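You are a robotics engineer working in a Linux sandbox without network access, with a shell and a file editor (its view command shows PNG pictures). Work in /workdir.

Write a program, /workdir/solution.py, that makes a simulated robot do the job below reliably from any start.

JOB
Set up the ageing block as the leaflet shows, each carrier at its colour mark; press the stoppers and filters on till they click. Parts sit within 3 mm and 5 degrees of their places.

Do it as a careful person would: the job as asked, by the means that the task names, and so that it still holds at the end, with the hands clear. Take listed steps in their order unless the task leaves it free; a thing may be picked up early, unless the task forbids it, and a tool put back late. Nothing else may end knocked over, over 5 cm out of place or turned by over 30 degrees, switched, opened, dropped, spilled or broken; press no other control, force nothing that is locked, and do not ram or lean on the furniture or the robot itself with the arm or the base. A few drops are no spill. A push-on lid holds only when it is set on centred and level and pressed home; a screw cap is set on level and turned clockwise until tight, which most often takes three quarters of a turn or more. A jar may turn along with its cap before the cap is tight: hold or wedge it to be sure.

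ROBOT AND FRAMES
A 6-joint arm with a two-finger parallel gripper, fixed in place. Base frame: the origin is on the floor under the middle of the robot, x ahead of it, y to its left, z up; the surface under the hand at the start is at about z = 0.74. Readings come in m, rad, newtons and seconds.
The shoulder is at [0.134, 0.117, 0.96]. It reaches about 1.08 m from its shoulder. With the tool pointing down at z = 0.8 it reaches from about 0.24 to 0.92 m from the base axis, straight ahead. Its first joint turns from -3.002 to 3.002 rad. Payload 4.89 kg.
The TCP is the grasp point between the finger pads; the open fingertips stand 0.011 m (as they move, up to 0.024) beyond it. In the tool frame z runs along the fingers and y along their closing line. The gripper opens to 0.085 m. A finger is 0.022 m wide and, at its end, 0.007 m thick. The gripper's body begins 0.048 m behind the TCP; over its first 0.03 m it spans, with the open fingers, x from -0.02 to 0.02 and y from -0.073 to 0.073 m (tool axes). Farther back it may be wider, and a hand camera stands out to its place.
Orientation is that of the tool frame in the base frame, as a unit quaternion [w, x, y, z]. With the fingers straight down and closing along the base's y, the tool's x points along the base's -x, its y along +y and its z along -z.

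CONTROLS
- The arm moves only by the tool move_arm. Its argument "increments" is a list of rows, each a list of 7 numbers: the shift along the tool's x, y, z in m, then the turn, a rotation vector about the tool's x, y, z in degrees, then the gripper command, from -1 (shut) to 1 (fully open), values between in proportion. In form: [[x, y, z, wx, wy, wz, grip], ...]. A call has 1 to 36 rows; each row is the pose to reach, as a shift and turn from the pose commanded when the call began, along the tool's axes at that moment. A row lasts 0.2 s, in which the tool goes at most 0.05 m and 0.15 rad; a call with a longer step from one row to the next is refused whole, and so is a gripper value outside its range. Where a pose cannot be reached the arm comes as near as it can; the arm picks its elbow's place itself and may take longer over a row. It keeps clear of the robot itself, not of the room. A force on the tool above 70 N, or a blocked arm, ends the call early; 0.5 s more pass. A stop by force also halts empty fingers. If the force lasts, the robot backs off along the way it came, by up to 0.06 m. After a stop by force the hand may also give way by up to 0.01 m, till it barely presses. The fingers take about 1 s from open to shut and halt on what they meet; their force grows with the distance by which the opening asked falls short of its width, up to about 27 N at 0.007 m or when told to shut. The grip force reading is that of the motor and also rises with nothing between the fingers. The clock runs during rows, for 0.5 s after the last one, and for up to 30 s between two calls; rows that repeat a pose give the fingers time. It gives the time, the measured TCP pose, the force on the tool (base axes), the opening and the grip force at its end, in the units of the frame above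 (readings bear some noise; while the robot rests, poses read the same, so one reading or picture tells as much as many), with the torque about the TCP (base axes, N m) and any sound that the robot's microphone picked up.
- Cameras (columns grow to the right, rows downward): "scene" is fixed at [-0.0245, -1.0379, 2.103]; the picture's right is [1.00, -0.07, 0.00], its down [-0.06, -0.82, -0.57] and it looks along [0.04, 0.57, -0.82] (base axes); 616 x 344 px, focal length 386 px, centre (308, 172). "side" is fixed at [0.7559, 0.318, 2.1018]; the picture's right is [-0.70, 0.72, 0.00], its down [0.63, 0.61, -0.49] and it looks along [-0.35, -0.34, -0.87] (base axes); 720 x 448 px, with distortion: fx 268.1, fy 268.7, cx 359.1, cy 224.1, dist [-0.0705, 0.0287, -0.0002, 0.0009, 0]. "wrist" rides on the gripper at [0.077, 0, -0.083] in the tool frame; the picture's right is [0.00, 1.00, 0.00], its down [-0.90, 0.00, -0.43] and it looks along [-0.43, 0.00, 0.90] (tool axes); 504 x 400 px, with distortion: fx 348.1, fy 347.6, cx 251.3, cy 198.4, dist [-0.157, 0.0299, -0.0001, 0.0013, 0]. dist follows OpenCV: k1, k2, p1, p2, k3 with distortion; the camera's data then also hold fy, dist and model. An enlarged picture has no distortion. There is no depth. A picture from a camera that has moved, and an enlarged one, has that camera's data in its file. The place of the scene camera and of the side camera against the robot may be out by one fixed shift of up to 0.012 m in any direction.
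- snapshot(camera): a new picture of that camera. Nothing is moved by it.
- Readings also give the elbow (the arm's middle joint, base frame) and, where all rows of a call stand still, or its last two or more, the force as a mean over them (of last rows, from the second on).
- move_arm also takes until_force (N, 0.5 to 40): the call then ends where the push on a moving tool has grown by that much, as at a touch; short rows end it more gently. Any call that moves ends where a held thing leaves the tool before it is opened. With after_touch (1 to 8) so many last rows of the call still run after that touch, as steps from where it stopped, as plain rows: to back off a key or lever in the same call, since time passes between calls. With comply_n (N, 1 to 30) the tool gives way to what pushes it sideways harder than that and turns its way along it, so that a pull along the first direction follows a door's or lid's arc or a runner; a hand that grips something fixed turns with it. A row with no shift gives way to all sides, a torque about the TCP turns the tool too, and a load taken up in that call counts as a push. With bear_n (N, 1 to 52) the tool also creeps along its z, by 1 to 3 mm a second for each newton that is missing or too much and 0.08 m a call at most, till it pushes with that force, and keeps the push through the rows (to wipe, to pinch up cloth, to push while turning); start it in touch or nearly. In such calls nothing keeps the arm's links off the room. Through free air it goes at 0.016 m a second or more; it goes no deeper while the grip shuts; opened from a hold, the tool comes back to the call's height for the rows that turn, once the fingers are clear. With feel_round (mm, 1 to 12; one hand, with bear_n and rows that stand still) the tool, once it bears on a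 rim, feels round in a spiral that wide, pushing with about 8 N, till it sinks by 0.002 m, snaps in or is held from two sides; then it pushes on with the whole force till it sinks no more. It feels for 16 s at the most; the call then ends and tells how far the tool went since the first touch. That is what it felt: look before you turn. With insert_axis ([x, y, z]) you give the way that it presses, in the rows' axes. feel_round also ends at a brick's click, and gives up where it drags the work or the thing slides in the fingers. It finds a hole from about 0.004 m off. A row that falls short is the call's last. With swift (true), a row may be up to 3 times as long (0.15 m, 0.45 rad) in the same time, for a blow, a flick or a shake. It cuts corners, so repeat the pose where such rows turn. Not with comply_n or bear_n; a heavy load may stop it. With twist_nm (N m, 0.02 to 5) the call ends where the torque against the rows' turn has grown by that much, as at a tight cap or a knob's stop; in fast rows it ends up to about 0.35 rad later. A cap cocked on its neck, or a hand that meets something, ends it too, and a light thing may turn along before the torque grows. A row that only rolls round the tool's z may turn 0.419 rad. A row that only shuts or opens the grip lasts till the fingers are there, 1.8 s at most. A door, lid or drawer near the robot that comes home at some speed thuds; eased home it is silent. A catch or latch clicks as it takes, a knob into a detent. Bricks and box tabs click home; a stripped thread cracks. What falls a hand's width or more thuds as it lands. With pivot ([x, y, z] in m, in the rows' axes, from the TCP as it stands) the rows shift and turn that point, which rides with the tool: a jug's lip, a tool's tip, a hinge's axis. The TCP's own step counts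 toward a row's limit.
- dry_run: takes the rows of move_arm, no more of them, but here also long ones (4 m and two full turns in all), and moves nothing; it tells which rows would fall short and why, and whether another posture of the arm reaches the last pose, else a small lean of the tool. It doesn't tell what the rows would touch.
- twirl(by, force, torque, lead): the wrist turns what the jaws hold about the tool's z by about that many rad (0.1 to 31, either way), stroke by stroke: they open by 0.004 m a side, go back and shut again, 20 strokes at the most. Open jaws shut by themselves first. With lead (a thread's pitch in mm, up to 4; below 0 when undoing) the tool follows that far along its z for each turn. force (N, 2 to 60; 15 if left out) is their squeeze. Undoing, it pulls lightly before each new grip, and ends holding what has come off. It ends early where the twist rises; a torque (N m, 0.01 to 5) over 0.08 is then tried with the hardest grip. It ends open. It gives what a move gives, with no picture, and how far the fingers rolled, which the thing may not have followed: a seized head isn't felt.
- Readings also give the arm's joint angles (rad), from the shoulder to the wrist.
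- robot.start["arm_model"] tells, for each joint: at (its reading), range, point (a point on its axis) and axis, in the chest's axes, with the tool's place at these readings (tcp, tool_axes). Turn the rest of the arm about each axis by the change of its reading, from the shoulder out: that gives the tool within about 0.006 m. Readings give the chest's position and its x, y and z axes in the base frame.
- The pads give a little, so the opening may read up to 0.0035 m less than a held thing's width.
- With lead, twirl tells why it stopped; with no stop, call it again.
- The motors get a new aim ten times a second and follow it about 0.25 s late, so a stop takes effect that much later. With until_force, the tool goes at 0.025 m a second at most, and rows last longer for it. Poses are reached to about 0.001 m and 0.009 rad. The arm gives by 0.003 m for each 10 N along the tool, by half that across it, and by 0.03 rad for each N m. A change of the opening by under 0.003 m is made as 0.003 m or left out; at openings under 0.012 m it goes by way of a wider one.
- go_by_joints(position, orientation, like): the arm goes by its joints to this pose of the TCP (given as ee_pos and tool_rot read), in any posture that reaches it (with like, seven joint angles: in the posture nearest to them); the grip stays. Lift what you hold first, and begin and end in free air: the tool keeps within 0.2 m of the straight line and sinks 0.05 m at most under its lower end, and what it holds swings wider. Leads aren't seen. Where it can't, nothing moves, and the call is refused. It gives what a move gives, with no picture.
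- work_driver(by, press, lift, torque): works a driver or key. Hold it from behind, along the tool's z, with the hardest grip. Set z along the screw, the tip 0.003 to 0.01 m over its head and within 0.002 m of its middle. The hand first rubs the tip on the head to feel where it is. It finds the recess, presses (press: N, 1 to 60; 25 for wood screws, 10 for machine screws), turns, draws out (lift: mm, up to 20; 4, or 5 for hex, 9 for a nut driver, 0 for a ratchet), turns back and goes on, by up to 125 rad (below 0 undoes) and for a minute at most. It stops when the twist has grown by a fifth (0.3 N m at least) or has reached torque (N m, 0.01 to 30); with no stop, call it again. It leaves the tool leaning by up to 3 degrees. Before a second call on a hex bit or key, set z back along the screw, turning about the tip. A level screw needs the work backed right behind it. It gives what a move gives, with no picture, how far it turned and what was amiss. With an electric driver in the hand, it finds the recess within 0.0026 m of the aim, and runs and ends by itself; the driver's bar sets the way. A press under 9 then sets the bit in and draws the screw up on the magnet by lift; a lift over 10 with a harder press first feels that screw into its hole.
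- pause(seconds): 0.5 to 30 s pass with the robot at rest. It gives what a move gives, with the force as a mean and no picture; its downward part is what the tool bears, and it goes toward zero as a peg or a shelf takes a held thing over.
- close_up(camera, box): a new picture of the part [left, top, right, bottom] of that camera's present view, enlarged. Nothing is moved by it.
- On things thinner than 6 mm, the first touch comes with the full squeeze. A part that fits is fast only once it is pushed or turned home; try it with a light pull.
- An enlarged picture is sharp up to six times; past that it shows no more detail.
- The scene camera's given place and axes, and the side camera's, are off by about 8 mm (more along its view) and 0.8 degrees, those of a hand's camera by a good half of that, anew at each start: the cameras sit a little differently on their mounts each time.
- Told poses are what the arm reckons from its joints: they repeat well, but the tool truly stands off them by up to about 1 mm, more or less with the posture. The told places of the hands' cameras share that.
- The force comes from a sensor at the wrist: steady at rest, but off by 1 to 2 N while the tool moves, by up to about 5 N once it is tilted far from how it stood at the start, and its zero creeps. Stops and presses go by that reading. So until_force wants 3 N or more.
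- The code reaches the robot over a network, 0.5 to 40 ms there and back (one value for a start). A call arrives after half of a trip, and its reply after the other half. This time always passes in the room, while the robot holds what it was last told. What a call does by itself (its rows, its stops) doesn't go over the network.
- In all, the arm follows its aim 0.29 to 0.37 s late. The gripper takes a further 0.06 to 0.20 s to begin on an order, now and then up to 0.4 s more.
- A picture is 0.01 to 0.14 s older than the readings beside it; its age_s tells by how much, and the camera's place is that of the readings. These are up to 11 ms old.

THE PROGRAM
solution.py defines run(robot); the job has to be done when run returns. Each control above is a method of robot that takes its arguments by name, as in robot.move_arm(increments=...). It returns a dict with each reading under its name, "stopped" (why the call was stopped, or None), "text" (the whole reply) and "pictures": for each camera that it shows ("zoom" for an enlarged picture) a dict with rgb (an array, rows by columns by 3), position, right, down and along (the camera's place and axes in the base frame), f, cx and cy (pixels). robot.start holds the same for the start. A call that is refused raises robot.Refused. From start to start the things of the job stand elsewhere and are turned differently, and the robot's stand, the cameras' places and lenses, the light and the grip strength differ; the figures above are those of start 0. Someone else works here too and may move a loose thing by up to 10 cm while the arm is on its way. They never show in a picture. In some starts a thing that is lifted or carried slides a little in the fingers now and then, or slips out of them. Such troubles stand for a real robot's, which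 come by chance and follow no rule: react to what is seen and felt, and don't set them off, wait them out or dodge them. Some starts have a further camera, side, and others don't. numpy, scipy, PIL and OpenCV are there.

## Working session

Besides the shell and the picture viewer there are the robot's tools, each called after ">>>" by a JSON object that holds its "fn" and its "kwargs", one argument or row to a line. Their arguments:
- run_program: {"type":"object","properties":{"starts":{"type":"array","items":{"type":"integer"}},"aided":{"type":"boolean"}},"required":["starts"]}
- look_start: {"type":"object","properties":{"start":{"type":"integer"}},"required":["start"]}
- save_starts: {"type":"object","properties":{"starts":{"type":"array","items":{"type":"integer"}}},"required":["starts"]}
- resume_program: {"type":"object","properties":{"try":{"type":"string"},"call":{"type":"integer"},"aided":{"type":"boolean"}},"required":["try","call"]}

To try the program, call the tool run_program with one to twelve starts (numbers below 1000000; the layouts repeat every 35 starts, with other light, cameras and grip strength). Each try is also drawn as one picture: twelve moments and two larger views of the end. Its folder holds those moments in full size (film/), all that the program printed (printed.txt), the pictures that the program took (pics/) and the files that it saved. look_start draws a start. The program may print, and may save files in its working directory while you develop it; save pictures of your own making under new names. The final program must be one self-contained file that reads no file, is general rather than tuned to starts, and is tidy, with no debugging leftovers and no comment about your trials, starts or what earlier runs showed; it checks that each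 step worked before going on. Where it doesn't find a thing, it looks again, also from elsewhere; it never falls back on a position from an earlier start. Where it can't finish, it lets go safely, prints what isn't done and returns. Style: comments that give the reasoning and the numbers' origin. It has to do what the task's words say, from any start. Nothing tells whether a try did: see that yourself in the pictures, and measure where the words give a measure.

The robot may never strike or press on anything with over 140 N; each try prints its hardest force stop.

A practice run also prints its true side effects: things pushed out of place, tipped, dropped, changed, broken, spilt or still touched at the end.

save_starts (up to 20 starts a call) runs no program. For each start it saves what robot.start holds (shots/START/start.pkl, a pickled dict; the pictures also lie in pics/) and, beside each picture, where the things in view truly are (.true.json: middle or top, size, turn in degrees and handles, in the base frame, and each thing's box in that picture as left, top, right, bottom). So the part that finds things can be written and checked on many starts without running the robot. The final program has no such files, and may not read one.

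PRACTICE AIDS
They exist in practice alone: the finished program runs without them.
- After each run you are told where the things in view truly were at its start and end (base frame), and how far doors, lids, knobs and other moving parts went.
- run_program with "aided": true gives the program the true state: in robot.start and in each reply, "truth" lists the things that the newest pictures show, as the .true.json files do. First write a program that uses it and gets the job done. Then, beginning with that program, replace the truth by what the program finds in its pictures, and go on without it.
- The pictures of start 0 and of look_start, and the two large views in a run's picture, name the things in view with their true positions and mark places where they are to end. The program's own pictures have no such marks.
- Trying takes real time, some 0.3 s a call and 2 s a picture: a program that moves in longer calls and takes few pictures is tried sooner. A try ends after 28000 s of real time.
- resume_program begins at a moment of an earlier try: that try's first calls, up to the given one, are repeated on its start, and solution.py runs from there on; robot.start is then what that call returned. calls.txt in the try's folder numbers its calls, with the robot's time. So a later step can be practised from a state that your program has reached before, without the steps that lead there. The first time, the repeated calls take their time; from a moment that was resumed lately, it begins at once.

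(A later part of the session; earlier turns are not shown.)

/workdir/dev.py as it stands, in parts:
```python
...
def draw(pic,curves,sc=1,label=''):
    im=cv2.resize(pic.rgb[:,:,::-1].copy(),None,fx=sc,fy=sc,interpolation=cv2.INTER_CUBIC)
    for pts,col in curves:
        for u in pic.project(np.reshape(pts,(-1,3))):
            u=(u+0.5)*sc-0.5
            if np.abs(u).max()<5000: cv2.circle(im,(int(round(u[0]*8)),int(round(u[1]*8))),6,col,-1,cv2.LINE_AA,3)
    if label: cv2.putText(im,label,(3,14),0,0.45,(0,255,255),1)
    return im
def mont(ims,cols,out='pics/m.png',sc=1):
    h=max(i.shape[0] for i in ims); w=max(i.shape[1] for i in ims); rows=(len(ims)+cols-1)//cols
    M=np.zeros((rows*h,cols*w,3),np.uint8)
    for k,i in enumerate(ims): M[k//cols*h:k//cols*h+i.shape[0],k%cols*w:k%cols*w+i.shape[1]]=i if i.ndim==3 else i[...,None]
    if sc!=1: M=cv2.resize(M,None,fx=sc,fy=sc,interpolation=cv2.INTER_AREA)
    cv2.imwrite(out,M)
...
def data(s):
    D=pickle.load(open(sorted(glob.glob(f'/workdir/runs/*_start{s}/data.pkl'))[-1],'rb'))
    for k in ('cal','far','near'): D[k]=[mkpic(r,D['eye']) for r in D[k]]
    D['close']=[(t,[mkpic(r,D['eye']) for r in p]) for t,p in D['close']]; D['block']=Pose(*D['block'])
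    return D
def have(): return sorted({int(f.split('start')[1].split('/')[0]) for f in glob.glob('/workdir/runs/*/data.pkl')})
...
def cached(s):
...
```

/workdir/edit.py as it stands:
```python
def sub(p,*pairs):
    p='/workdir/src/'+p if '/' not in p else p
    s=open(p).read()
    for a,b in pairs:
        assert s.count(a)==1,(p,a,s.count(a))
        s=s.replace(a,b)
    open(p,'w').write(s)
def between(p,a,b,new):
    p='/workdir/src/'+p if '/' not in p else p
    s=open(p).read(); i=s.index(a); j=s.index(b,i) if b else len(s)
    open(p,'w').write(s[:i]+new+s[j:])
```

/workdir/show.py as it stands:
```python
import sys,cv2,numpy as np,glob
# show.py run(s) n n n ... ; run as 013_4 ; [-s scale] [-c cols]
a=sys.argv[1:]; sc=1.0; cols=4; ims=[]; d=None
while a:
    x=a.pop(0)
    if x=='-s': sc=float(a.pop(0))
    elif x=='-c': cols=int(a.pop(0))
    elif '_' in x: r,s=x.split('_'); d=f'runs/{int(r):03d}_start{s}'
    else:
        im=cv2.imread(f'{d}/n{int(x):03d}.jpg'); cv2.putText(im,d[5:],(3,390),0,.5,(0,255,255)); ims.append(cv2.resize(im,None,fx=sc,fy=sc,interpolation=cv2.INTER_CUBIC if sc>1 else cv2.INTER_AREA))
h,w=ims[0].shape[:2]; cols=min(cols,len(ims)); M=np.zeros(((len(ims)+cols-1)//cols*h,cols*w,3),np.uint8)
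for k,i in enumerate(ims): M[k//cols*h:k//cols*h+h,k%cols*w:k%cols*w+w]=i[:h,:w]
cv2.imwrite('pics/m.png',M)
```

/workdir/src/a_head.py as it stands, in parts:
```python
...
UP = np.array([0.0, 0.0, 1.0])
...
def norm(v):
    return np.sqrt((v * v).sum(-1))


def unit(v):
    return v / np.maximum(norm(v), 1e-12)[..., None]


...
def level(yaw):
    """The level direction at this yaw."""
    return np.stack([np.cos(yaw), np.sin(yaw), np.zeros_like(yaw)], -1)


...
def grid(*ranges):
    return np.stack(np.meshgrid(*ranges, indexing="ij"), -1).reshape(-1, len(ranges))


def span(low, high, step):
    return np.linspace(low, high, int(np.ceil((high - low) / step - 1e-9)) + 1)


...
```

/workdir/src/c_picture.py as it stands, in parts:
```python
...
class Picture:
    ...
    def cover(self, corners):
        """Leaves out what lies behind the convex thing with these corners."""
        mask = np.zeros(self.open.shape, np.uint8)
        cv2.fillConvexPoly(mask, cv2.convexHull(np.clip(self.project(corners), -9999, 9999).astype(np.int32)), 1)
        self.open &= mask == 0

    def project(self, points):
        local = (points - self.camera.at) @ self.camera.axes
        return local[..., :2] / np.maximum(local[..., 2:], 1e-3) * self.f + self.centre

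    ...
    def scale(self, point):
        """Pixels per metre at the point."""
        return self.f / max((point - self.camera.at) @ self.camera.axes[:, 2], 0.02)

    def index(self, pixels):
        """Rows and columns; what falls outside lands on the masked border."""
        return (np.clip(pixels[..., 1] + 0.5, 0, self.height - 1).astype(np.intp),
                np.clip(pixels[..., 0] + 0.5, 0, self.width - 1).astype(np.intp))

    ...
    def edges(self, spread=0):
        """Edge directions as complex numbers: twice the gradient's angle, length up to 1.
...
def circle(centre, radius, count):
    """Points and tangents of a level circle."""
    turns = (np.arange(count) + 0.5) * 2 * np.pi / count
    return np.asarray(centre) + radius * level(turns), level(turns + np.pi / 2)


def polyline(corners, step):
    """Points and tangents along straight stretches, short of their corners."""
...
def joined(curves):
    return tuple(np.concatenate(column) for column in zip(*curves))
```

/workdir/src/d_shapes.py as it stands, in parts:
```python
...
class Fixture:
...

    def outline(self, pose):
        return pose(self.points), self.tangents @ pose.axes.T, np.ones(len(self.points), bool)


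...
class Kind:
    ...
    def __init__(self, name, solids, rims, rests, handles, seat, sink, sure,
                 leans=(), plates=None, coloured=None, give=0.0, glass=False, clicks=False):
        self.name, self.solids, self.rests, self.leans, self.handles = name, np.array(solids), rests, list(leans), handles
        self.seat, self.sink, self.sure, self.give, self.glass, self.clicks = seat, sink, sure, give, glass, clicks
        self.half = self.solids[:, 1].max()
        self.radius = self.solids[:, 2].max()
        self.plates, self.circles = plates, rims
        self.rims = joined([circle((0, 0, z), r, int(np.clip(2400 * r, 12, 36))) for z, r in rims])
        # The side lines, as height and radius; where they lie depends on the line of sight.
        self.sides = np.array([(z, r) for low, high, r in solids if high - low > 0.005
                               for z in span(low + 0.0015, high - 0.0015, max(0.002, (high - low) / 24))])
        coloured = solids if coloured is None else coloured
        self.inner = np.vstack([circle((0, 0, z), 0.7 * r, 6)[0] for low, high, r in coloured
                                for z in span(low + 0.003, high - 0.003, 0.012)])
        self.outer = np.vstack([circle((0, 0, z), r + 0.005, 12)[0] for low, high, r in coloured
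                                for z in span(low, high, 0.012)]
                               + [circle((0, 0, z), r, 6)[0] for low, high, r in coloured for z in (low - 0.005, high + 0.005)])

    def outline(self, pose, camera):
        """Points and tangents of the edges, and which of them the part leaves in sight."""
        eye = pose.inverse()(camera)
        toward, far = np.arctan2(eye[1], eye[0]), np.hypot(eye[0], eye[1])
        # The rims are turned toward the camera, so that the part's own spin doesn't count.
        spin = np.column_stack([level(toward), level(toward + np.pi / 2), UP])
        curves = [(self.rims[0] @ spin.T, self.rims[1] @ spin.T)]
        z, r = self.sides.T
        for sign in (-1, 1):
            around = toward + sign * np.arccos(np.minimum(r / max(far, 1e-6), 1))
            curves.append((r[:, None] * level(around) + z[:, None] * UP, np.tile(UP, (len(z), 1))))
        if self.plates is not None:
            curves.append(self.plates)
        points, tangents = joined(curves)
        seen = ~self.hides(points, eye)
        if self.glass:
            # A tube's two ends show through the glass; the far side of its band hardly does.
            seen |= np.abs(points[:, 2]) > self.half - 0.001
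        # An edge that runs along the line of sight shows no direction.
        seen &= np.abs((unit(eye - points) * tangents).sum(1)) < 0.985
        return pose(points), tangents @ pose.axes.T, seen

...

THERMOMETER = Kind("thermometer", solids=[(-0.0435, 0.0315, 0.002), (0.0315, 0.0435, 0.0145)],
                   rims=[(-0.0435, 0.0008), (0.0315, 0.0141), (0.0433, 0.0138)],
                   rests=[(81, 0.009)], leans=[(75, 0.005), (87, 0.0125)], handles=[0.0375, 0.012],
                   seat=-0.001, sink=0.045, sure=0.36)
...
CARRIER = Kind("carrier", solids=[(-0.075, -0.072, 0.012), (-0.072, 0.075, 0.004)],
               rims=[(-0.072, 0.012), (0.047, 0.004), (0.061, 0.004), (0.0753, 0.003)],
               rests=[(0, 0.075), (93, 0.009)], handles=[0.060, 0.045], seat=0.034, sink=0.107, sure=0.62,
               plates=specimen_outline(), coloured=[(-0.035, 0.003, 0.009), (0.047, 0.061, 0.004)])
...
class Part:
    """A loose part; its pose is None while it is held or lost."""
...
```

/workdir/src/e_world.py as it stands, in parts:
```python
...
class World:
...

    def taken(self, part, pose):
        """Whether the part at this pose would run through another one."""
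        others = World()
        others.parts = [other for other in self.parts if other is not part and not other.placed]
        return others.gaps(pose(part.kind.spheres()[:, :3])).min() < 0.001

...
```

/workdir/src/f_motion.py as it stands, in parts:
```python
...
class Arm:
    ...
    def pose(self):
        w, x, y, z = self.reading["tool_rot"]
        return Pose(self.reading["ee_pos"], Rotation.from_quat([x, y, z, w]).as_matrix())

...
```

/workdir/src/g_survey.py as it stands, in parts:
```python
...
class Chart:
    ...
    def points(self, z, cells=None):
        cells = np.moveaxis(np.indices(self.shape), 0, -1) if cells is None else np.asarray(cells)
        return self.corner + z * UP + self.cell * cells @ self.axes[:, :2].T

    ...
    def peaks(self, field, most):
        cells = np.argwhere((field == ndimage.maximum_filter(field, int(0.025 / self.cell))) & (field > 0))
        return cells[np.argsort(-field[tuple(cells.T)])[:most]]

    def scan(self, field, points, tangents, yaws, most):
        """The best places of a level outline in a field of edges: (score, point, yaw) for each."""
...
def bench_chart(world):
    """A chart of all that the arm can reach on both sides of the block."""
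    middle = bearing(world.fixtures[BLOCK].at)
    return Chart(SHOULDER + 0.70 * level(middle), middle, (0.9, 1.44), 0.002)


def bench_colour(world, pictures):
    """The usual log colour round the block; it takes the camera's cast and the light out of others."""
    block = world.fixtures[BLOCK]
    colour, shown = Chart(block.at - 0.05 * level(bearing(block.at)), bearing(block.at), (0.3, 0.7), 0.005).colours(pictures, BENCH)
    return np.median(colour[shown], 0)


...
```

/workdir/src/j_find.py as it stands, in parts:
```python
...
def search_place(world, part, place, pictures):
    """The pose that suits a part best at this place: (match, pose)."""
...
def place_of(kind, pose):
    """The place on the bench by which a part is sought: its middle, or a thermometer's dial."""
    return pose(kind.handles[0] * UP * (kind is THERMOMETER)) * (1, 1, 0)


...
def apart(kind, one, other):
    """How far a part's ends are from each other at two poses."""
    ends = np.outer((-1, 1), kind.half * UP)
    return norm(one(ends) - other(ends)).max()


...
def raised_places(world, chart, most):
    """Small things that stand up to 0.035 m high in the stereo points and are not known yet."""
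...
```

View /workdir/pics/m.png

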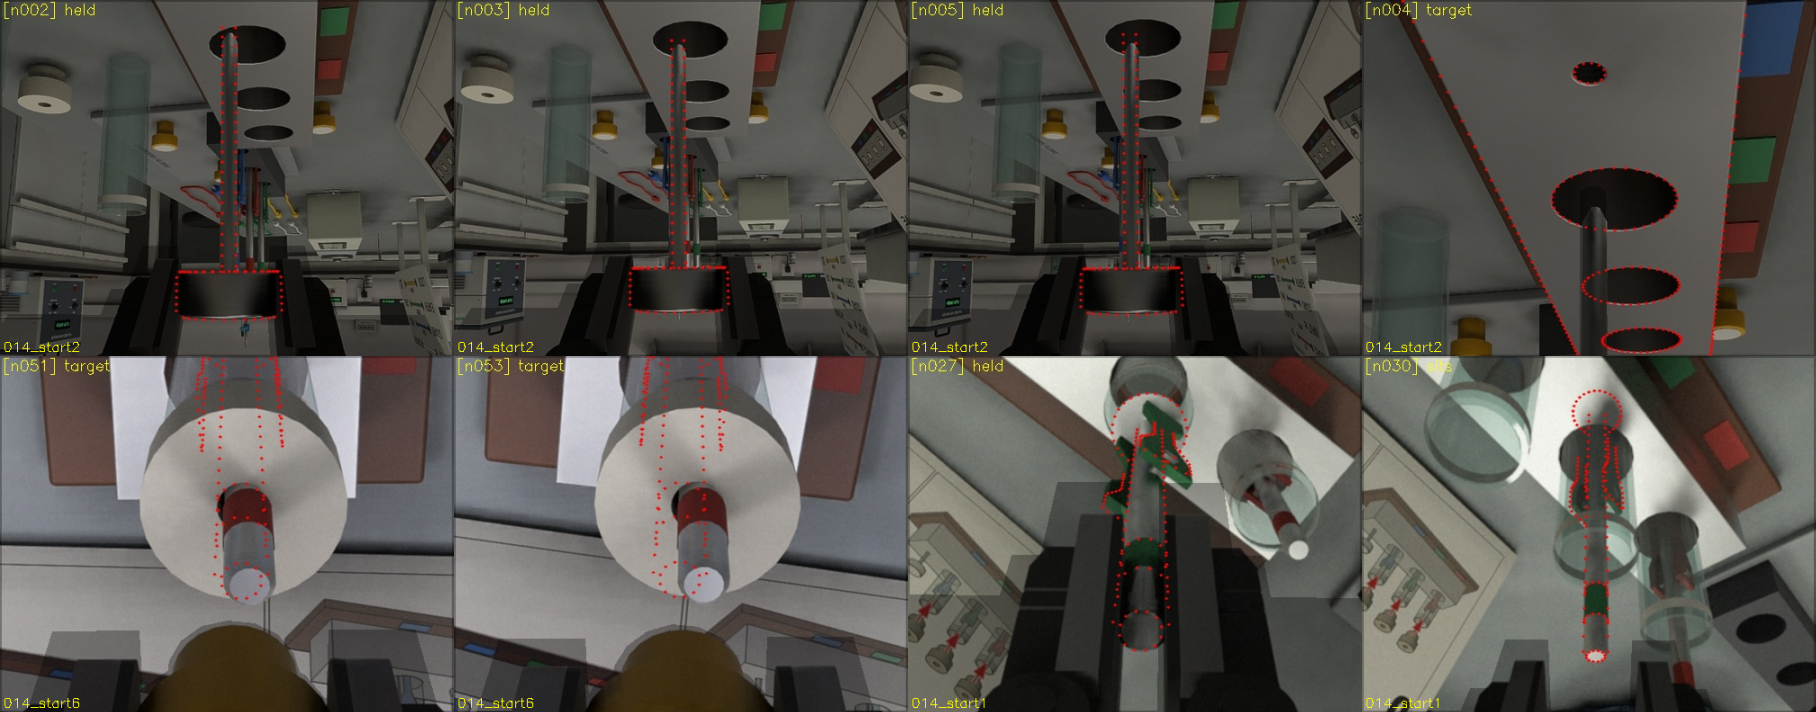

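```bash
cd /workdir && sed -n '30,40p;74,100p' runs/014_start5/log.txt | cut -c1-150; sed -n '144,153p' runs/014_start5/log.txt | cut -c1-150; cat > t.py <<'EOF'
from dev import *
ims=[]
for s in (4,11,19,24):
    D=data(s); w,c=cached(s)
    for t,(tr,pics) in zip(w.parts,D['close']):
        if t.kind is THERMOMETER:
            print(tr)
            pic=pics[0]; o=t.kind.outline(t.pose,pic.camera.at); im=draw(pic,[(o[0][o[2]][::2],(0,0,255))],3)
            for z in (-.038,.037):
                u=(pic.project(t.pose([0,0,z]))+.5)*3-.5; ims.append(cv2.getRectSubPix(im,(400,400),(float(u[0]),float(u[1]))))
mont(ims,4)
sp=[]
for s in have():
    D=data(s); w,c=cached(s)
    for t,(tr,pics) in zip(w.parts,D['close']):
        if t.kind is CARRIER: sp.append((np.degrees(np.arctan2(t.pose.axes[1,0],t.pose.axes[0,0]))-tr['yaw']+90)%180-90)
print(np.mean(sp),np.std(sp),np.abs(sp).max())
EOF
python3 t.py
```

```text
294 grip thermometer 0.0283 0.029 -82.5 [0.2 0.9 0.7] 
306 set down thermometer [-0.121 -0.586  0.199] stopped in row 7: the force on the tool changed by as much as was asked; the commanded pose now lies o
316 inspect thermometer 0.5361 [ 0.668 -0.428  0.758] 81.47 0.001522 
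323 inspect thermometer 0.5497 [ 0.668 -0.428  0.757] 81.07 0.001157 
323 plan thermometer 2.816 True -30 51.07 30 
330 hover thermometer [0.776] 0.0009997 1 [n002]
334 grip thermometer 0.0283 0.029 -30 [-1.3  1.1  0.6] 
336 TROUBLE the thermometer didn't come up (stopped in row 2: the held thing left the tool; the commanded pose is now the measured one) 
376 doubtful thermometer 0.3469 [ 0.668 -0.427  0.755] 
411 inspect thermometer 0.6066 [ 0.668 -0.428  0.757] 79.4 0.003038 
417 inspect thermometer 0.6135 [ 0.669 -0.428  0.757] 80.41 0.001689 
593 held tube 0.7216 [ 4.581 -0.648 -9.175] [ 0.049  6.046 -2.302] first 0.6247 [n021]
595 held tube 0.4741 [-2.894  0.5   -1.396] [-0.067  3.643  2.032] first 0.434 [n022]
597 held tube 0.4351 [-5.993  1.149  5.29 ] [ -0.062 -11.735  -5.799] first 0.2644 [n023]
599 held tube 0.7378 [ 4.927 -1.365 -0.991] [ 0.114  6.715 -6.739] first 0.5415 [n024]
600 held tube 0.5125 [ 6.803  0.404 -6.25 ] [ 0.01   7.786 -0.634] first 0.4721 [n025]
602 held tube 0.4311 [-3.327 -0.342 -5.778] [-0.131  3.549  3.794] first 0.3237 [n026]
604 held tube 0.4228 [ 0.952 -0.328  3.937] [ -0.034 -13.4    -3.527] first 0.2062 [n027]
604 TROUBLE the tube doesn't go home 
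614 set down tube [ -0.042  -0.118 -12.428] None 
626 inspect tube 0.9837 [ 0.649 -0.288  0.804] 0.3152 0.01537 
635 inspect tube 0.9996 [ 0.649 -0.289  0.804] 0.1833 0.0004393 
635 plan tube 0.02288 True 0 0.1833 7.194e-06 
641 hover tube [0.677] 0.0001446 1 [n028]
646 grip tube 0.0308 0.032 0 [-0.5  1.8 -0.1] 
652 held tube 0.6751 [ 1.592  0.709 -4.899] [ 0.049  5.355 -2.122] first 0.6017 [n029]
654 held tube 0.5617 [ 2.322 -0.542 -5.77 ] [ 0.052  6.025 -2.527] first 0.4826 [n030]
655 held tube 0.5379 [-6.373 -0.182  6.85 ] [  0.047 -11.987   4.43 ] first 0.3136 [n031]
657 held tube 0.7059 [ 2.627  0.112 -7.692] [ 0.004  4.783 -0.155] first 0.6545 [n032]
659 held tube 0.6003 [ 1.467 -0.076  3.573] [-0.073 -2.907 -1.603] first 0.4723 [n033]
660 held tube 0.7079 [ 3.73  -0.104 -8.864] [ 0.086  6.026 -4.182] first 0.6059 [n034]
662 held tube 0.5311 [ 0.298  0.119 -0.458] [ 0.03   5.217 -1.313] first 0.4479 [n035]
664 held tube 0.5413 [-5.523  0.186  7.375] [  0.007 -11.131   0.622] first 0.2794 [n036]
664 TROUBLE the tube doesn't go home 
673 set down tube [ 0.466  0.572 -4.748] stopped in row 10: the force on the tool changed by as much as was asked; the commanded pose now lies on the 
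686 inspect tube 0.9859 [ 0.648 -0.292  0.803] 0.296 0.009071 
686 plan tube 0.0233 True 0 0.296 7.194e-06 
694 hover tube [0.702] 0.0003148 1 [n037]
938 plan stopper 0.6998 True 0 0.1646 7.194e-06 
944 hover stopper [0.159] 0.0008009 1 [n058]
944 TROUBLE the stopper is no longer where it was 
960 inspect stopper 0.08188 [0.618 0.245 0.752] 66.77 0.02666 
989 candidate stopper 1.245 [0.584 0.337 0.756] 
1010 inspect stopper 1.105 [0.585 0.337 0.754] 0.184 0.001914 
1021 inspect stopper 1.057 [0.713 0.208 0.762] 0.2417 0.0001341 
1021 plan stopper 0.6964 True 0 0.2417 7.194e-06 
1026 hover stopper [0.868] 0.0005628 1 [n059]
1031 grip stopper 0.0304 0.036 0 [0.2 0.3 3.1] 
{'name': 'dial thermometer', 'centre': [0.53, -0.064, 0.749], 'size': [0.029, 0.029, 0.087], 'yaw': 15.0, 'tilt': 81, 'foot_top_z': [0.726, 0.772]}
{'name': 'dial thermometer', 'centre': [0.919, -0.546, 0.749], 'size': [0.029, 0.029, 0.087], 'yaw': -53.0, 'tilt': 81, 'foot_top_z': [0.726, 0.772]}
{'name': 'dial thermometer', 'centre': [0.894, -0.669, 0.749], 'size': [0.029, 0.029, 0.087], 'yaw': -139.0, 'tilt': 81, 'foot_top_z': [0.722, 0.776]}
{'name': 'dial thermometer', 'centre': [0.872, -0.51, 0.749], 'size': [0.029, 0.029, 0.087], 'yaw': 114.0, 'tilt': 81, 'foot_top_z': [0.726, 0.772]}
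0.07992331034820734 0.6757709180058245 2.23988813459448
```

View /workdir/pics/m.png

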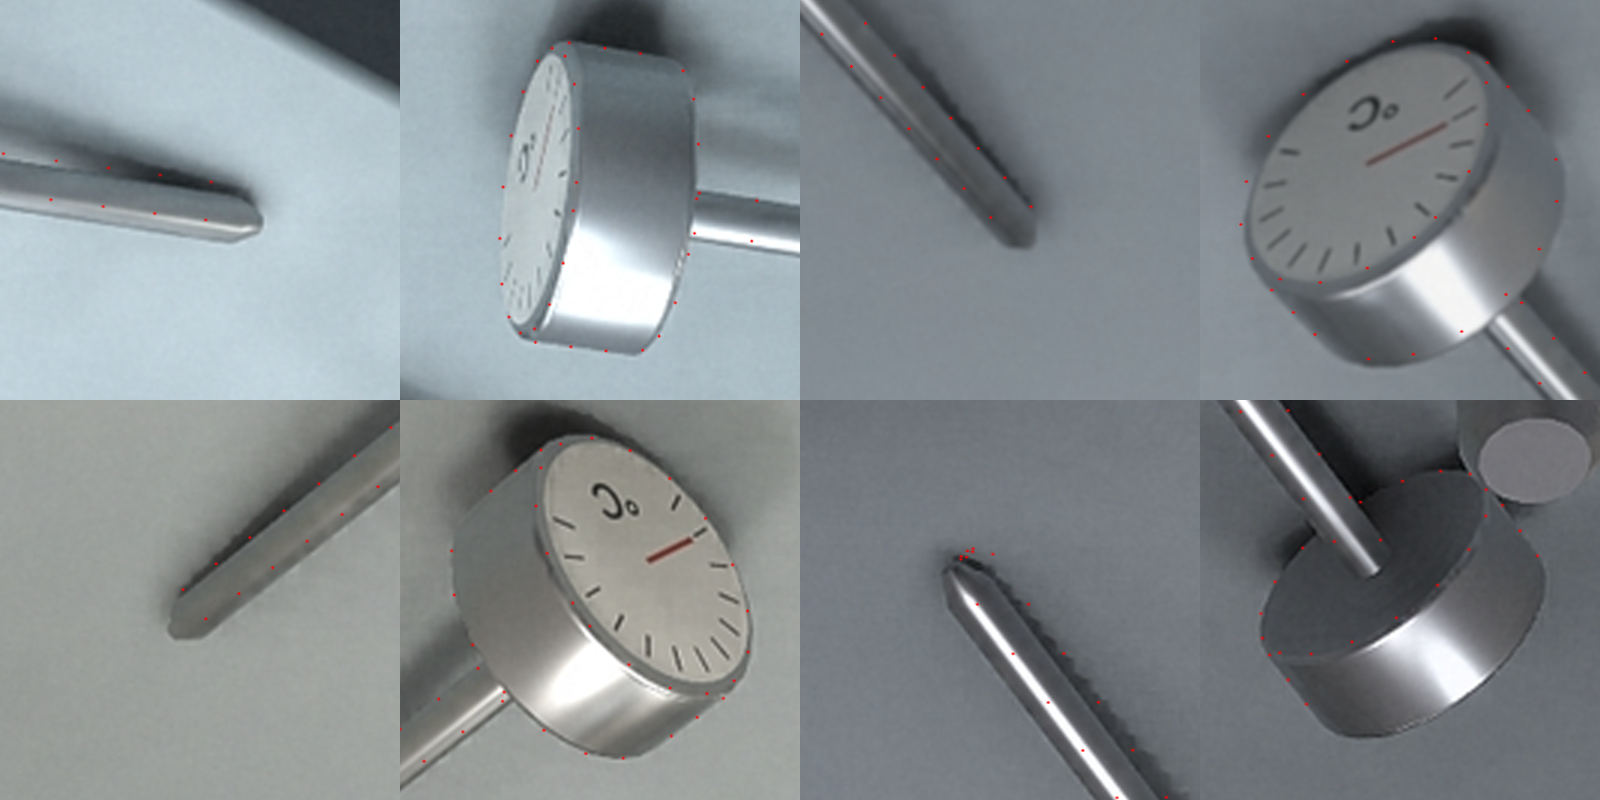

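```bash
cd /workdir && grep -B3 "rim 0.05" runs/014_start[0135]/log.txt | grep "held\|target" | cut -c6-130; python3 show.py -c 3 -s 1.2 14_5 20 21 29 14_3 33 40 46; sed -n 70,74p runs/014_start5/log.txt
```

```text
014_start1/log.txt-749 held stopper 0.7151 [0.309 1.298 1.709] [ 0.013  1.112 -0.167] first 0.7151 [n036]
014_start1/log.txt-749 target [0.663] [0.043 0.306 0.002] [-0.146 -0.043] [n037]
014_start1/log.txt-760 held stopper 0.7601 [-0.619  0.268  0.755] [-0.007  0.877  0.046] first 0.7601 [n038]
014_start1/log.txt-760 target [0.637] [-0.     0.32   0.001] [-0.19  -0.028] [n039]
014_start3/log.txt-709 held stopper 0.7605 [ 0.186 -0.413  1.267] [ 0.008  0.97  -0.06 ] first 0.7605 [n033]
014_start3/log.txt-709 target [0.679] [-0.065  0.013 -0.007] [-0.876 -0.325] [n034]
014_start3/log.txt-720 target [0.74] [ 0.05   0.187 -0.006] [-0.76  -0.151] [n036]
014_start3/log.txt-724 held stopper 0.7823 [ 1.595  0.565 -1.947] [-0.013  0.435  0.04 ] first 0.7317 [n037]
014_start3/log.txt-724 target [0.746] [0.026 0.025 0.016] [-0.784 -0.313] [n038]
014_start3/log.txt-779 held stopper 0.7876 [ 0.712  0.283 -0.214] [-0.04  -0.094 -0.015] first 0.7876 [n041]
014_start3/log.txt-779 target [0.652] [ 0.085  0.149 -0.005] [-0.681 -0.127] [n042]
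014_start3/log.txt-858 target [0.612] [-0.191 -0.124 -0.008] [-1.74  -0.137] [n056]
014_start3/log.txt-867 held stopper 0.815 [ 2.416 -0.165 -0.446] [-0.005  0.923  0.02 ] first 0.815 [n057]
014_start3/log.txt-867 target [0.683] [0.159 0.013 0.008] [-1.389 -0.   ] [n058]
014_start3/log.txt-877 held stopper 0.8289 [ 0.235  0.134 -0.256] [0.011 0.113 0.035] first 0.8289 [n059]
014_start3/log.txt-877 target [0.775] [ 0.032 -0.094  0.012] [-1.517 -0.108] [n060]
014_start5/log.txt-1036 held stopper 0.891 [0.123 0.386 0.079] [ 0.082  0.206 -0.134] first 0.891 [n060]
014_start5/log.txt-1036 target [0.657] [-0.029 -0.148 -0.   ] [-0.296 -0.409] [n061]
014_start5/log.txt-1048 held stopper 0.8515 [-0.004 -0.09  -0.254] [ 0.059 -0.1    0.042] first 0.8515 [n062]
014_start5/log.txt-1048 target [0.666] [ 0.363 -0.413  0.03 ] [ 0.095 -0.674] [n063]
574 plan tube 0.02675 True 0 0.07218 7.194e-06 
580 hover tube [0.704] 0.0004626 1 [n019]
585 grip tube 0.0312 0.032 0 [1.  1.8 1.3] 
592 held tube 0.6728 [ 3.779  0.365 -6.488] [-0.307  1.556  4.11 ] first 0.6728 [n020]
593 held tube 0.7216 [ 4.581 -0.648 -9.175] [ 0.049  6.046 -2.302] first 0.6247 [n021]
```

View /workdir/pics/m.png

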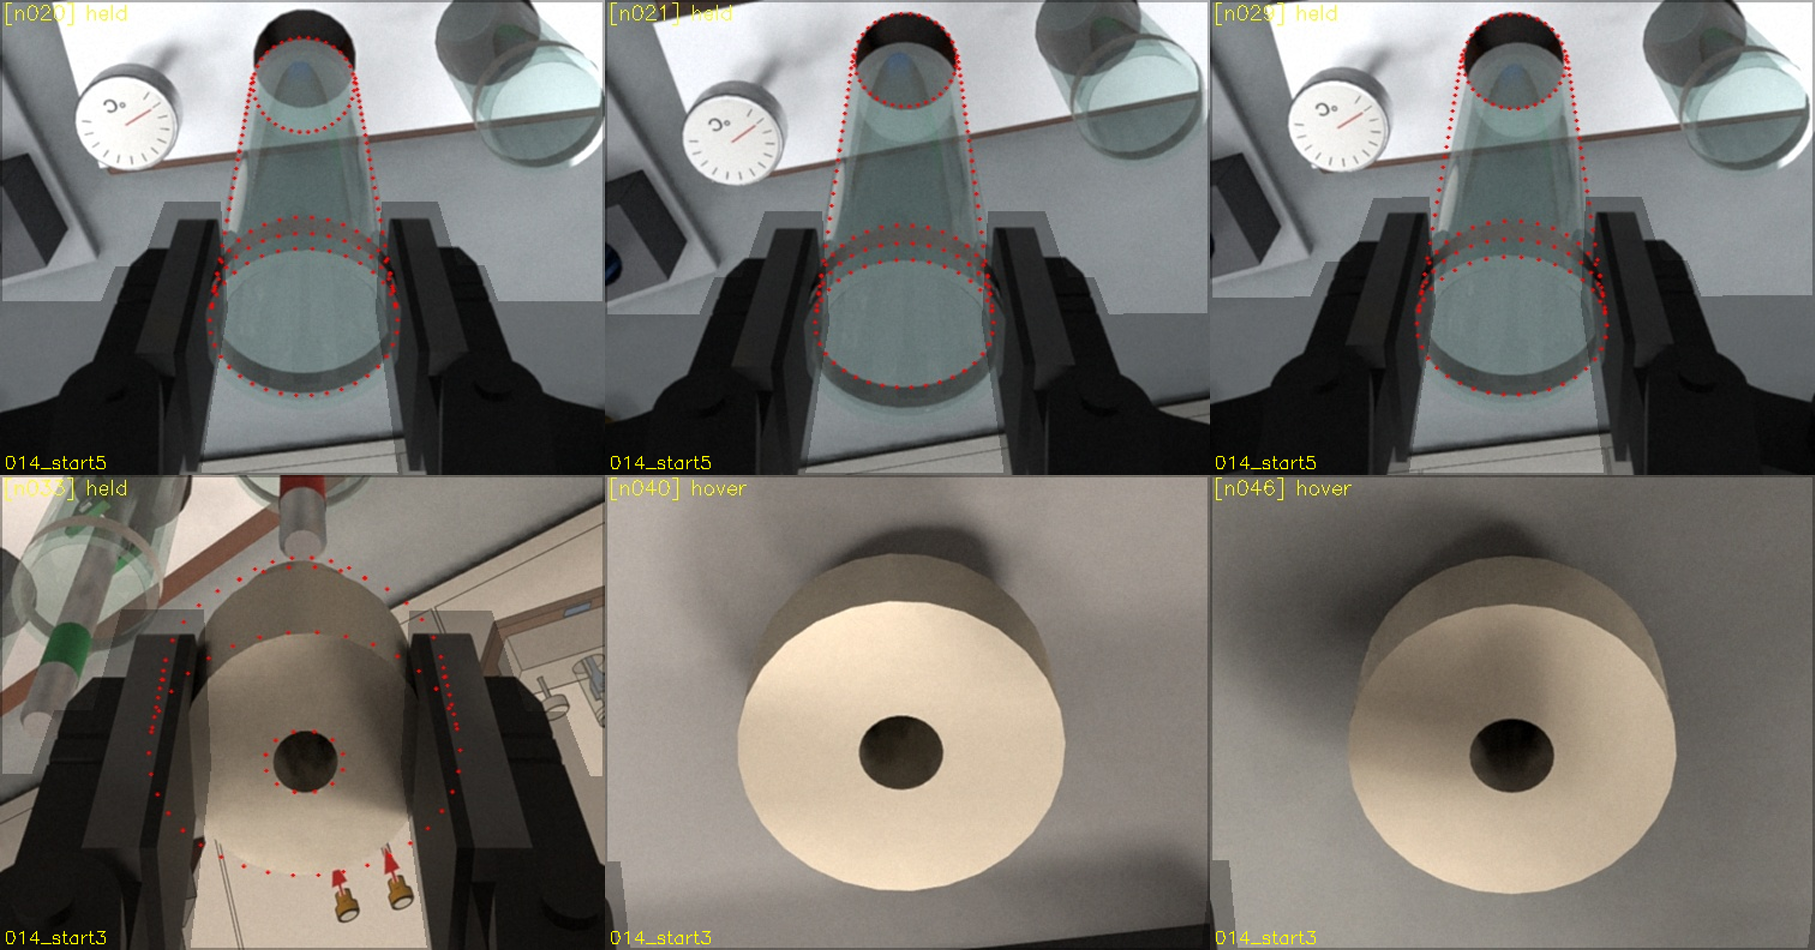

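```bash
cd /workdir && python3 - <<'EOF'
from edit import *
sub('c_picture.py',('''    def project(self''','''    def strike_out(self, lines):
        """Leaves out these lines (each an array of points) and 0.0012 m on both sides of them."""
        mask = np.zeros(self.open.shape, np.uint8)
        for line in lines:
            if ((line - self.camera.at) @ self.camera.axis > 0.03).all():
                pixels = np.clip(np.round(self.project(line)), -9999, 9999).astype(np.int32)
                cv2.polylines(mask, [pixels], False, 1, max(int(0.0024 * self.scale(line.mean(0))), 3))
        self.open &= mask == 0
        self.fields = {}

    def project(self'''))
sub('d_shapes.py',('''
    def outline(self, pose):''','''        # Every edge that it has, as lines of points.
        self.lines = [circle((x, 0, 0), radius, 24)[0][np.arange(25) % 24] for x, radius in holes]
        for box in self.boxes:
            corners = grid(*box.T)
            self.lines += [corners[[a, b]] for a, b in itertools.combinations(range(8), 2) if a ^ b in (1, 2, 4)]

    def outline(self, pose):'''),
("leans=(), plates=None,","leans=(), cone=None, plates=None,"),
('''        # The side lines, as height and radius; where they lie depends on the line of sight.
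        self.sides = np.array([(z, r) for low, high, r in solids if high - low > 0.005
                               for z in span(low + 0.0015, high - 0.0015, max(0.002, (high - low) / 24))])
''','''        # The side lines, as height, radius and slope; where they lie depends on the line of sight.
        self.sides = np.array([(z, r, 0) for low, high, r in solids if high - low > 0.005
                               for z in span(low + 0.0015, high - 0.0015, max(0.002, (high - low) / 24))])
        if cone is not None:
            (z, r), (dz, dr) = cone[0], np.subtract(cone[1], cone[0])
            self.sides = np.vstack([self.sides, [(z + k * dz, r + k * dr, dr / dz) for k in span(0.1, 0.9, 0.16)]])
'''),
('''        z, r = self.sides.T
        for sign in (-1, 1):
            around = toward + sign * np.arccos(np.minimum(r / max(far, 1e-6), 1))
            curves.append((r[:, None] * level(around) + z[:, None] * UP, np.tile(UP, (len(z), 1))))
''','''        z, r, slope = self.sides.T
        for sign in (-1, 1):
            out = level(toward + sign * np.arccos(np.clip((r + slope * (eye[2] - z)) / max(far, 1e-6), -1, 1)))
            curves.append((r[:, None] * out + z[:, None] * UP, unit(UP + slope[:, None] * out)))
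'''),
('''            # A tube's two ends show through the glass; the far side of its band hardly does.
            seen |= np.abs(points[:, 2]) > self.half - 0.001
''','''            # A tube's two ends show through the glass; the far side of its band only from above.
            seen |= (np.abs(points[:, 2]) > self.half - 0.001) | (unit(eye - self.half * UP)[2] > 0.6)
'''),
('''solids=[(-0.0435, 0.0315, 0.002), (0.0315, 0.0435, 0.0145)],
                   rims=[(-0.0435, 0.0008), (0.0315, 0.0141), (0.0433, 0.0138)],
''','''
                   solids=[(-0.0435, -0.0405, 0.001), (-0.0405, 0.0315, 0.002), (0.0315, 0.0435, 0.0145)],
                   rims=[(-0.0435, 0.0007), (0.0315, 0.0141), (0.0433, 0.0138)], cone=[(-0.0435, 0.0007), (-0.0405, 0.002)],
'''),('"thermometer", \n','"thermometer",\n'),
("span(low + 0.003, high - 0.003, 0.012)])","span(low + 0.0015, high - 0.0015, 0.012)])"))
sub('e_world.py',('''    def taken(self''','''    def strike_out(self, picture):
        """Takes the fixtures' edges out of a picture, so that no part is fitted to them."""
        picture.strike_out([pose(line) for fixture, pose in self.fixtures.items() for line in fixture.lines])
        return picture

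    def taken(self'''))
EOF
cat > t.py <<'EOF'
from dev import *
h=int(sys.argv[1])
def busy(chart,P,z):
    total,count=np.zeros(chart.shape,np.float32),np.zeros(chart.shape,np.float32)
    for p in P:
        idx=p.index(chart.pixels(p,z)); total+=np.abs(p.edges())[idx]; count+=p.open[idx]
    return total/np.maximum(count,1)
for s in have()[h::2]:
    D=data(s); w,c=cached(s); P=D['far']+D['near']; ch=bench_chart(w); t=[p for p in w.parts if p.kind is THERMOMETER][0]; w.parts.remove(t); w.cloud=c
    a=place_of(THERMOMETER,t.pose)
    def rank(L):
        d=norm(np.array(L)*(1,1,0)-a); i=np.flatnonzero(d<.014); return (int(i[0]),round(d[i[0]]*1000)) if len(i) else None
    r0=rank(raised_places(w,ch,40))
    for p in P:
        w.strike_out(p)
        for q in w.parts:
            for low,high,radius in q.kind.solids: p.cover(q.pose(np.vstack([circle((0,0,z),max(radius,.009)+.003,12)[0] for z in (low-.003,high+.003)])))
    e=busy(ch,P,.757); size=.012/ch.cell
    r1=rank(ch.points(0,ch.peaks(cv2.GaussianBlur(e,(0,0),.7*size)-cv2.GaussianBlur(e,(0,0),2*size),40)))
    stem=joined([polyline([(-.075,y,0),(-.012,y,0)],.002) for y in (-.002,.002)]+[polyline([(x,-.012,0),(x,.012,0)],.002) for x in (-.006,.006)]+[polyline([(-.005,y,0),(.005,y,0)],.002) for y in (-.0145,.0145)])
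    r2=rank([x[1] for x in ch.scan(ch.edges(P,.752),*stem,np.radians(np.arange(0,360,6)),40)])
    part=Part(THERMOMETER); w.bench_colour=bench_colour(w,P); sc,pose=search_place(w,part,a,P)
    print(s,r0,r1,r2,round(sc,2),round(apart(THERMOMETER,pose,t.pose)*1000),flush=True)
EOF
export OMP_NUM_THREADS=1 OPENBLAS_NUM_THREADS=1; (timeout 560 python3 t.py 0 > o0 2>&1 & timeout 560 python3 t.py 1 > o1 2>&1; wait); paste o0 o1 | column -t -s$'\t'
```

```text
bash: column: command not found
```

```bash
cd /workdir && paste o0 o1 && cat t.py && wc -l src/*.py && cat build.sh && cat drv/log.py
```

```text
0 (0, 3) None None 0.37 1	1 (0, 0) (14, 3) (20, 2) 0.42 3
2 (0, 5) (6, 11) None 0.42 2	3 (0, 7) None None 0.41 3
4 (0, 3) (27, 3) (27, 3) 0.43 5	5 (0, 4) (3, 5) None 0.32 3
6 (0, 3) (4, 4) None 0.42 4	7 (0, 5) (18, 7) None 0.41 5
8 (0, 6) (3, 4) (32, 5) 0.47 5	9 (1, 11) (22, 10) None 0.36 3
10 (0, 8) (18, 13) None 0.43 3	11 (0, 6) (3, 6) None 0.41 5
12 (0, 4) (3, 6) None 0.41 4	13 (0, 8) (2, 4) None 0.38 2
14 (0, 3) (17, 7) None 0.41 1	15 (0, 2) None (32, 5) 0.49 2
16 (0, 6) (9, 5) (34, 4) 0.41 6	17 (3, 2) None None 0.43 5
18 (0, 1) (15, 7) None 0.46 3	19 (0, 5) None None 0.46 2
20 (0, 4) (14, 2) None 0.2 15	21 (0, 1) (9, 3) (25, 3) 0.43 5
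22 (0, 1) (0, 7) None 0.39 3	23 (0, 6) (4, 6) None 0.43 5
24 (0, 5) (2, 8) None 0.37 5	25 (0, 1) (3, 9) None 0.41 5
26 (3, 3) (7, 9) None 0.35 5	27 (0, 3) (9, 5) None 0.43 3
28 (0, 3) (4, 11) None 0.5 8	29 (0, 4) None None 0.37 3
30 (2, 12) (2, 2) None 0.38 7	31 (0, 9) (1, 8) None 0.44 8
32 (0, 1) (10, 5) None 0.33 7	33 (0, 3) (3, 5) None 0.44 5
34 (0, 1) None None 0.44 3	
from dev import *
h=int(sys.argv[1])
def busy(chart,P,z):
    total,count=np.zeros(chart.shape,np.float32),np.zeros(chart.shape,np.float32)
    for p in P:
        idx=p.index(chart.pixels(p,z)); total+=np.abs(p.edges())[idx]; count+=p.open[idx]
    return total/np.maximum(count,1)
for s in have()[h::2]:
    D=data(s); w,c=cached(s); P=D['far']+D['near']; ch=bench_chart(w); t=[p for p in w.parts if p.kind is THERMOMETER][0]; w.parts.remove(t); w.cloud=c
    a=place_of(THERMOMETER,t.pose)
    def rank(L):
        d=norm(np.array(L)*(1,1,0)-a); i=np.flatnonzero(d<.014); return (int(i[0]),round(d[i[0]]*1000)) if len(i) else None
    r0=rank(raised_places(w,ch,40))
    for p in P:
        w.strike_out(p)
        for q in w.parts:
            for low,high,radius in q.kind.solids: p.cover(q.pose(np.vstack([circle((0,0,z),max(radius,.009)+.003,12)[0] for z in (low-.003,high+.003)])))
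    e=busy(ch,P,.757); size=.012/ch.cell
    r1=rank(ch.points(0,ch.peaks(cv2.GaussianBlur(e,(0,0),.7*size)-cv2.GaussianBlur(e,(0,0),2*size),40)))
    stem=joined([polyline([(-.075,y,0),(-.012,y,0)],.002) for y in (-.002,.002)]+[polyline([(x,-.012,0),(x,.012,0)],.002) for x in (-.006,.006)]+[polyline([(-.005,y,0),(.005,y,0)],.002) for y in (-.0145,.0145)])
    r2=rank([x[1] for x in ch.scan(ch.edges(P,.752),*stem,np.radians(np.arange(0,360,6)),40)])
    part=Part(THERMOMETER); w.bench_colour=bench_colour(w,P); sc,pose=search_place(w,part,a,P)
    print(s,r0,r1,r2,round(sc,2),round(apart(THERMOMETER,pose,t.pose)*1000),flush=True)
    88 src/a_head.py
    62 src/b_arm.py
   222 src/c_picture.py
   171 src/d_shapes.py
   147 src/e_world.py
   198 src/f_motion.py
   193 src/g_survey.py
    57 src/h_clutter.py
   186 src/i_grips.py
   312 src/j_find.py
   258 src/k_hands.py
   136 src/l_job.py
  2030 total
#!/bin/sh
# build.sh [extra file]: solution.py = src/*.py (+ a practice driver)
cat src/*.py $1 > solution.py && python3 -m py_compile solution.py


import os, time, sys
_LOG = open("log.txt", "w"); _N = [0]; _R = [None]; _T0 = time.time()
np.set_printoptions(precision=3, suppress=True, linewidth=200)
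def note(*a, picture=None, curves=()):
    tag = ""
    if picture is not None:
        _N[0] += 1; tag = f"[n{_N[0]:03d}]"
        im = picture.rgb[:, :, ::-1].copy(); im[~picture.open] = im[~picture.open] * 0.7
        for p, _, seen in curves:
            for u in picture.project(p[seen]):
                if np.abs(u).max() < 3000: cv2.circle(im, (int(u[0] * 8), int(u[1] * 8)), 8, (0, 0, 255), -1, cv2.LINE_AA, 3)
        cv2.putText(im, f"{tag} {a[0]}", (3, 16), 0, .55, (0, 255, 255)); cv2.imwrite(f"n{_N[0]:03d}.jpg", im)
    print(f"{_R[0].reading['time']:.0f}", *[f"{v:.4g}" if isinstance(v, (float, np.floating)) else v for v in a], tag, file=_LOG, flush=True)
_init = Arm.__init__
def _arm(s, *a): _init(s, *a); _R[0] = s
Arm.__init__ = _arm
_rows = Arm.rows
def _logged(s, poses, rest=1, **o):
    r = _rows(s, poses, rest, **o)
    if s.reading.get("heard") or (r and "until_force" not in o): note("!!", s.reading.get("heard"), r, s.pose.at, s.opening)
    return r
Arm.rows = _logged
_ti = Trouble.__init__
def _trouble(s, m): _ti(s, m); note("TROUBLE", m)
Trouble.__init__ = _trouble
_run = run
def run(robot):
    _run(robot); note("end", time.time() - _T0)
```

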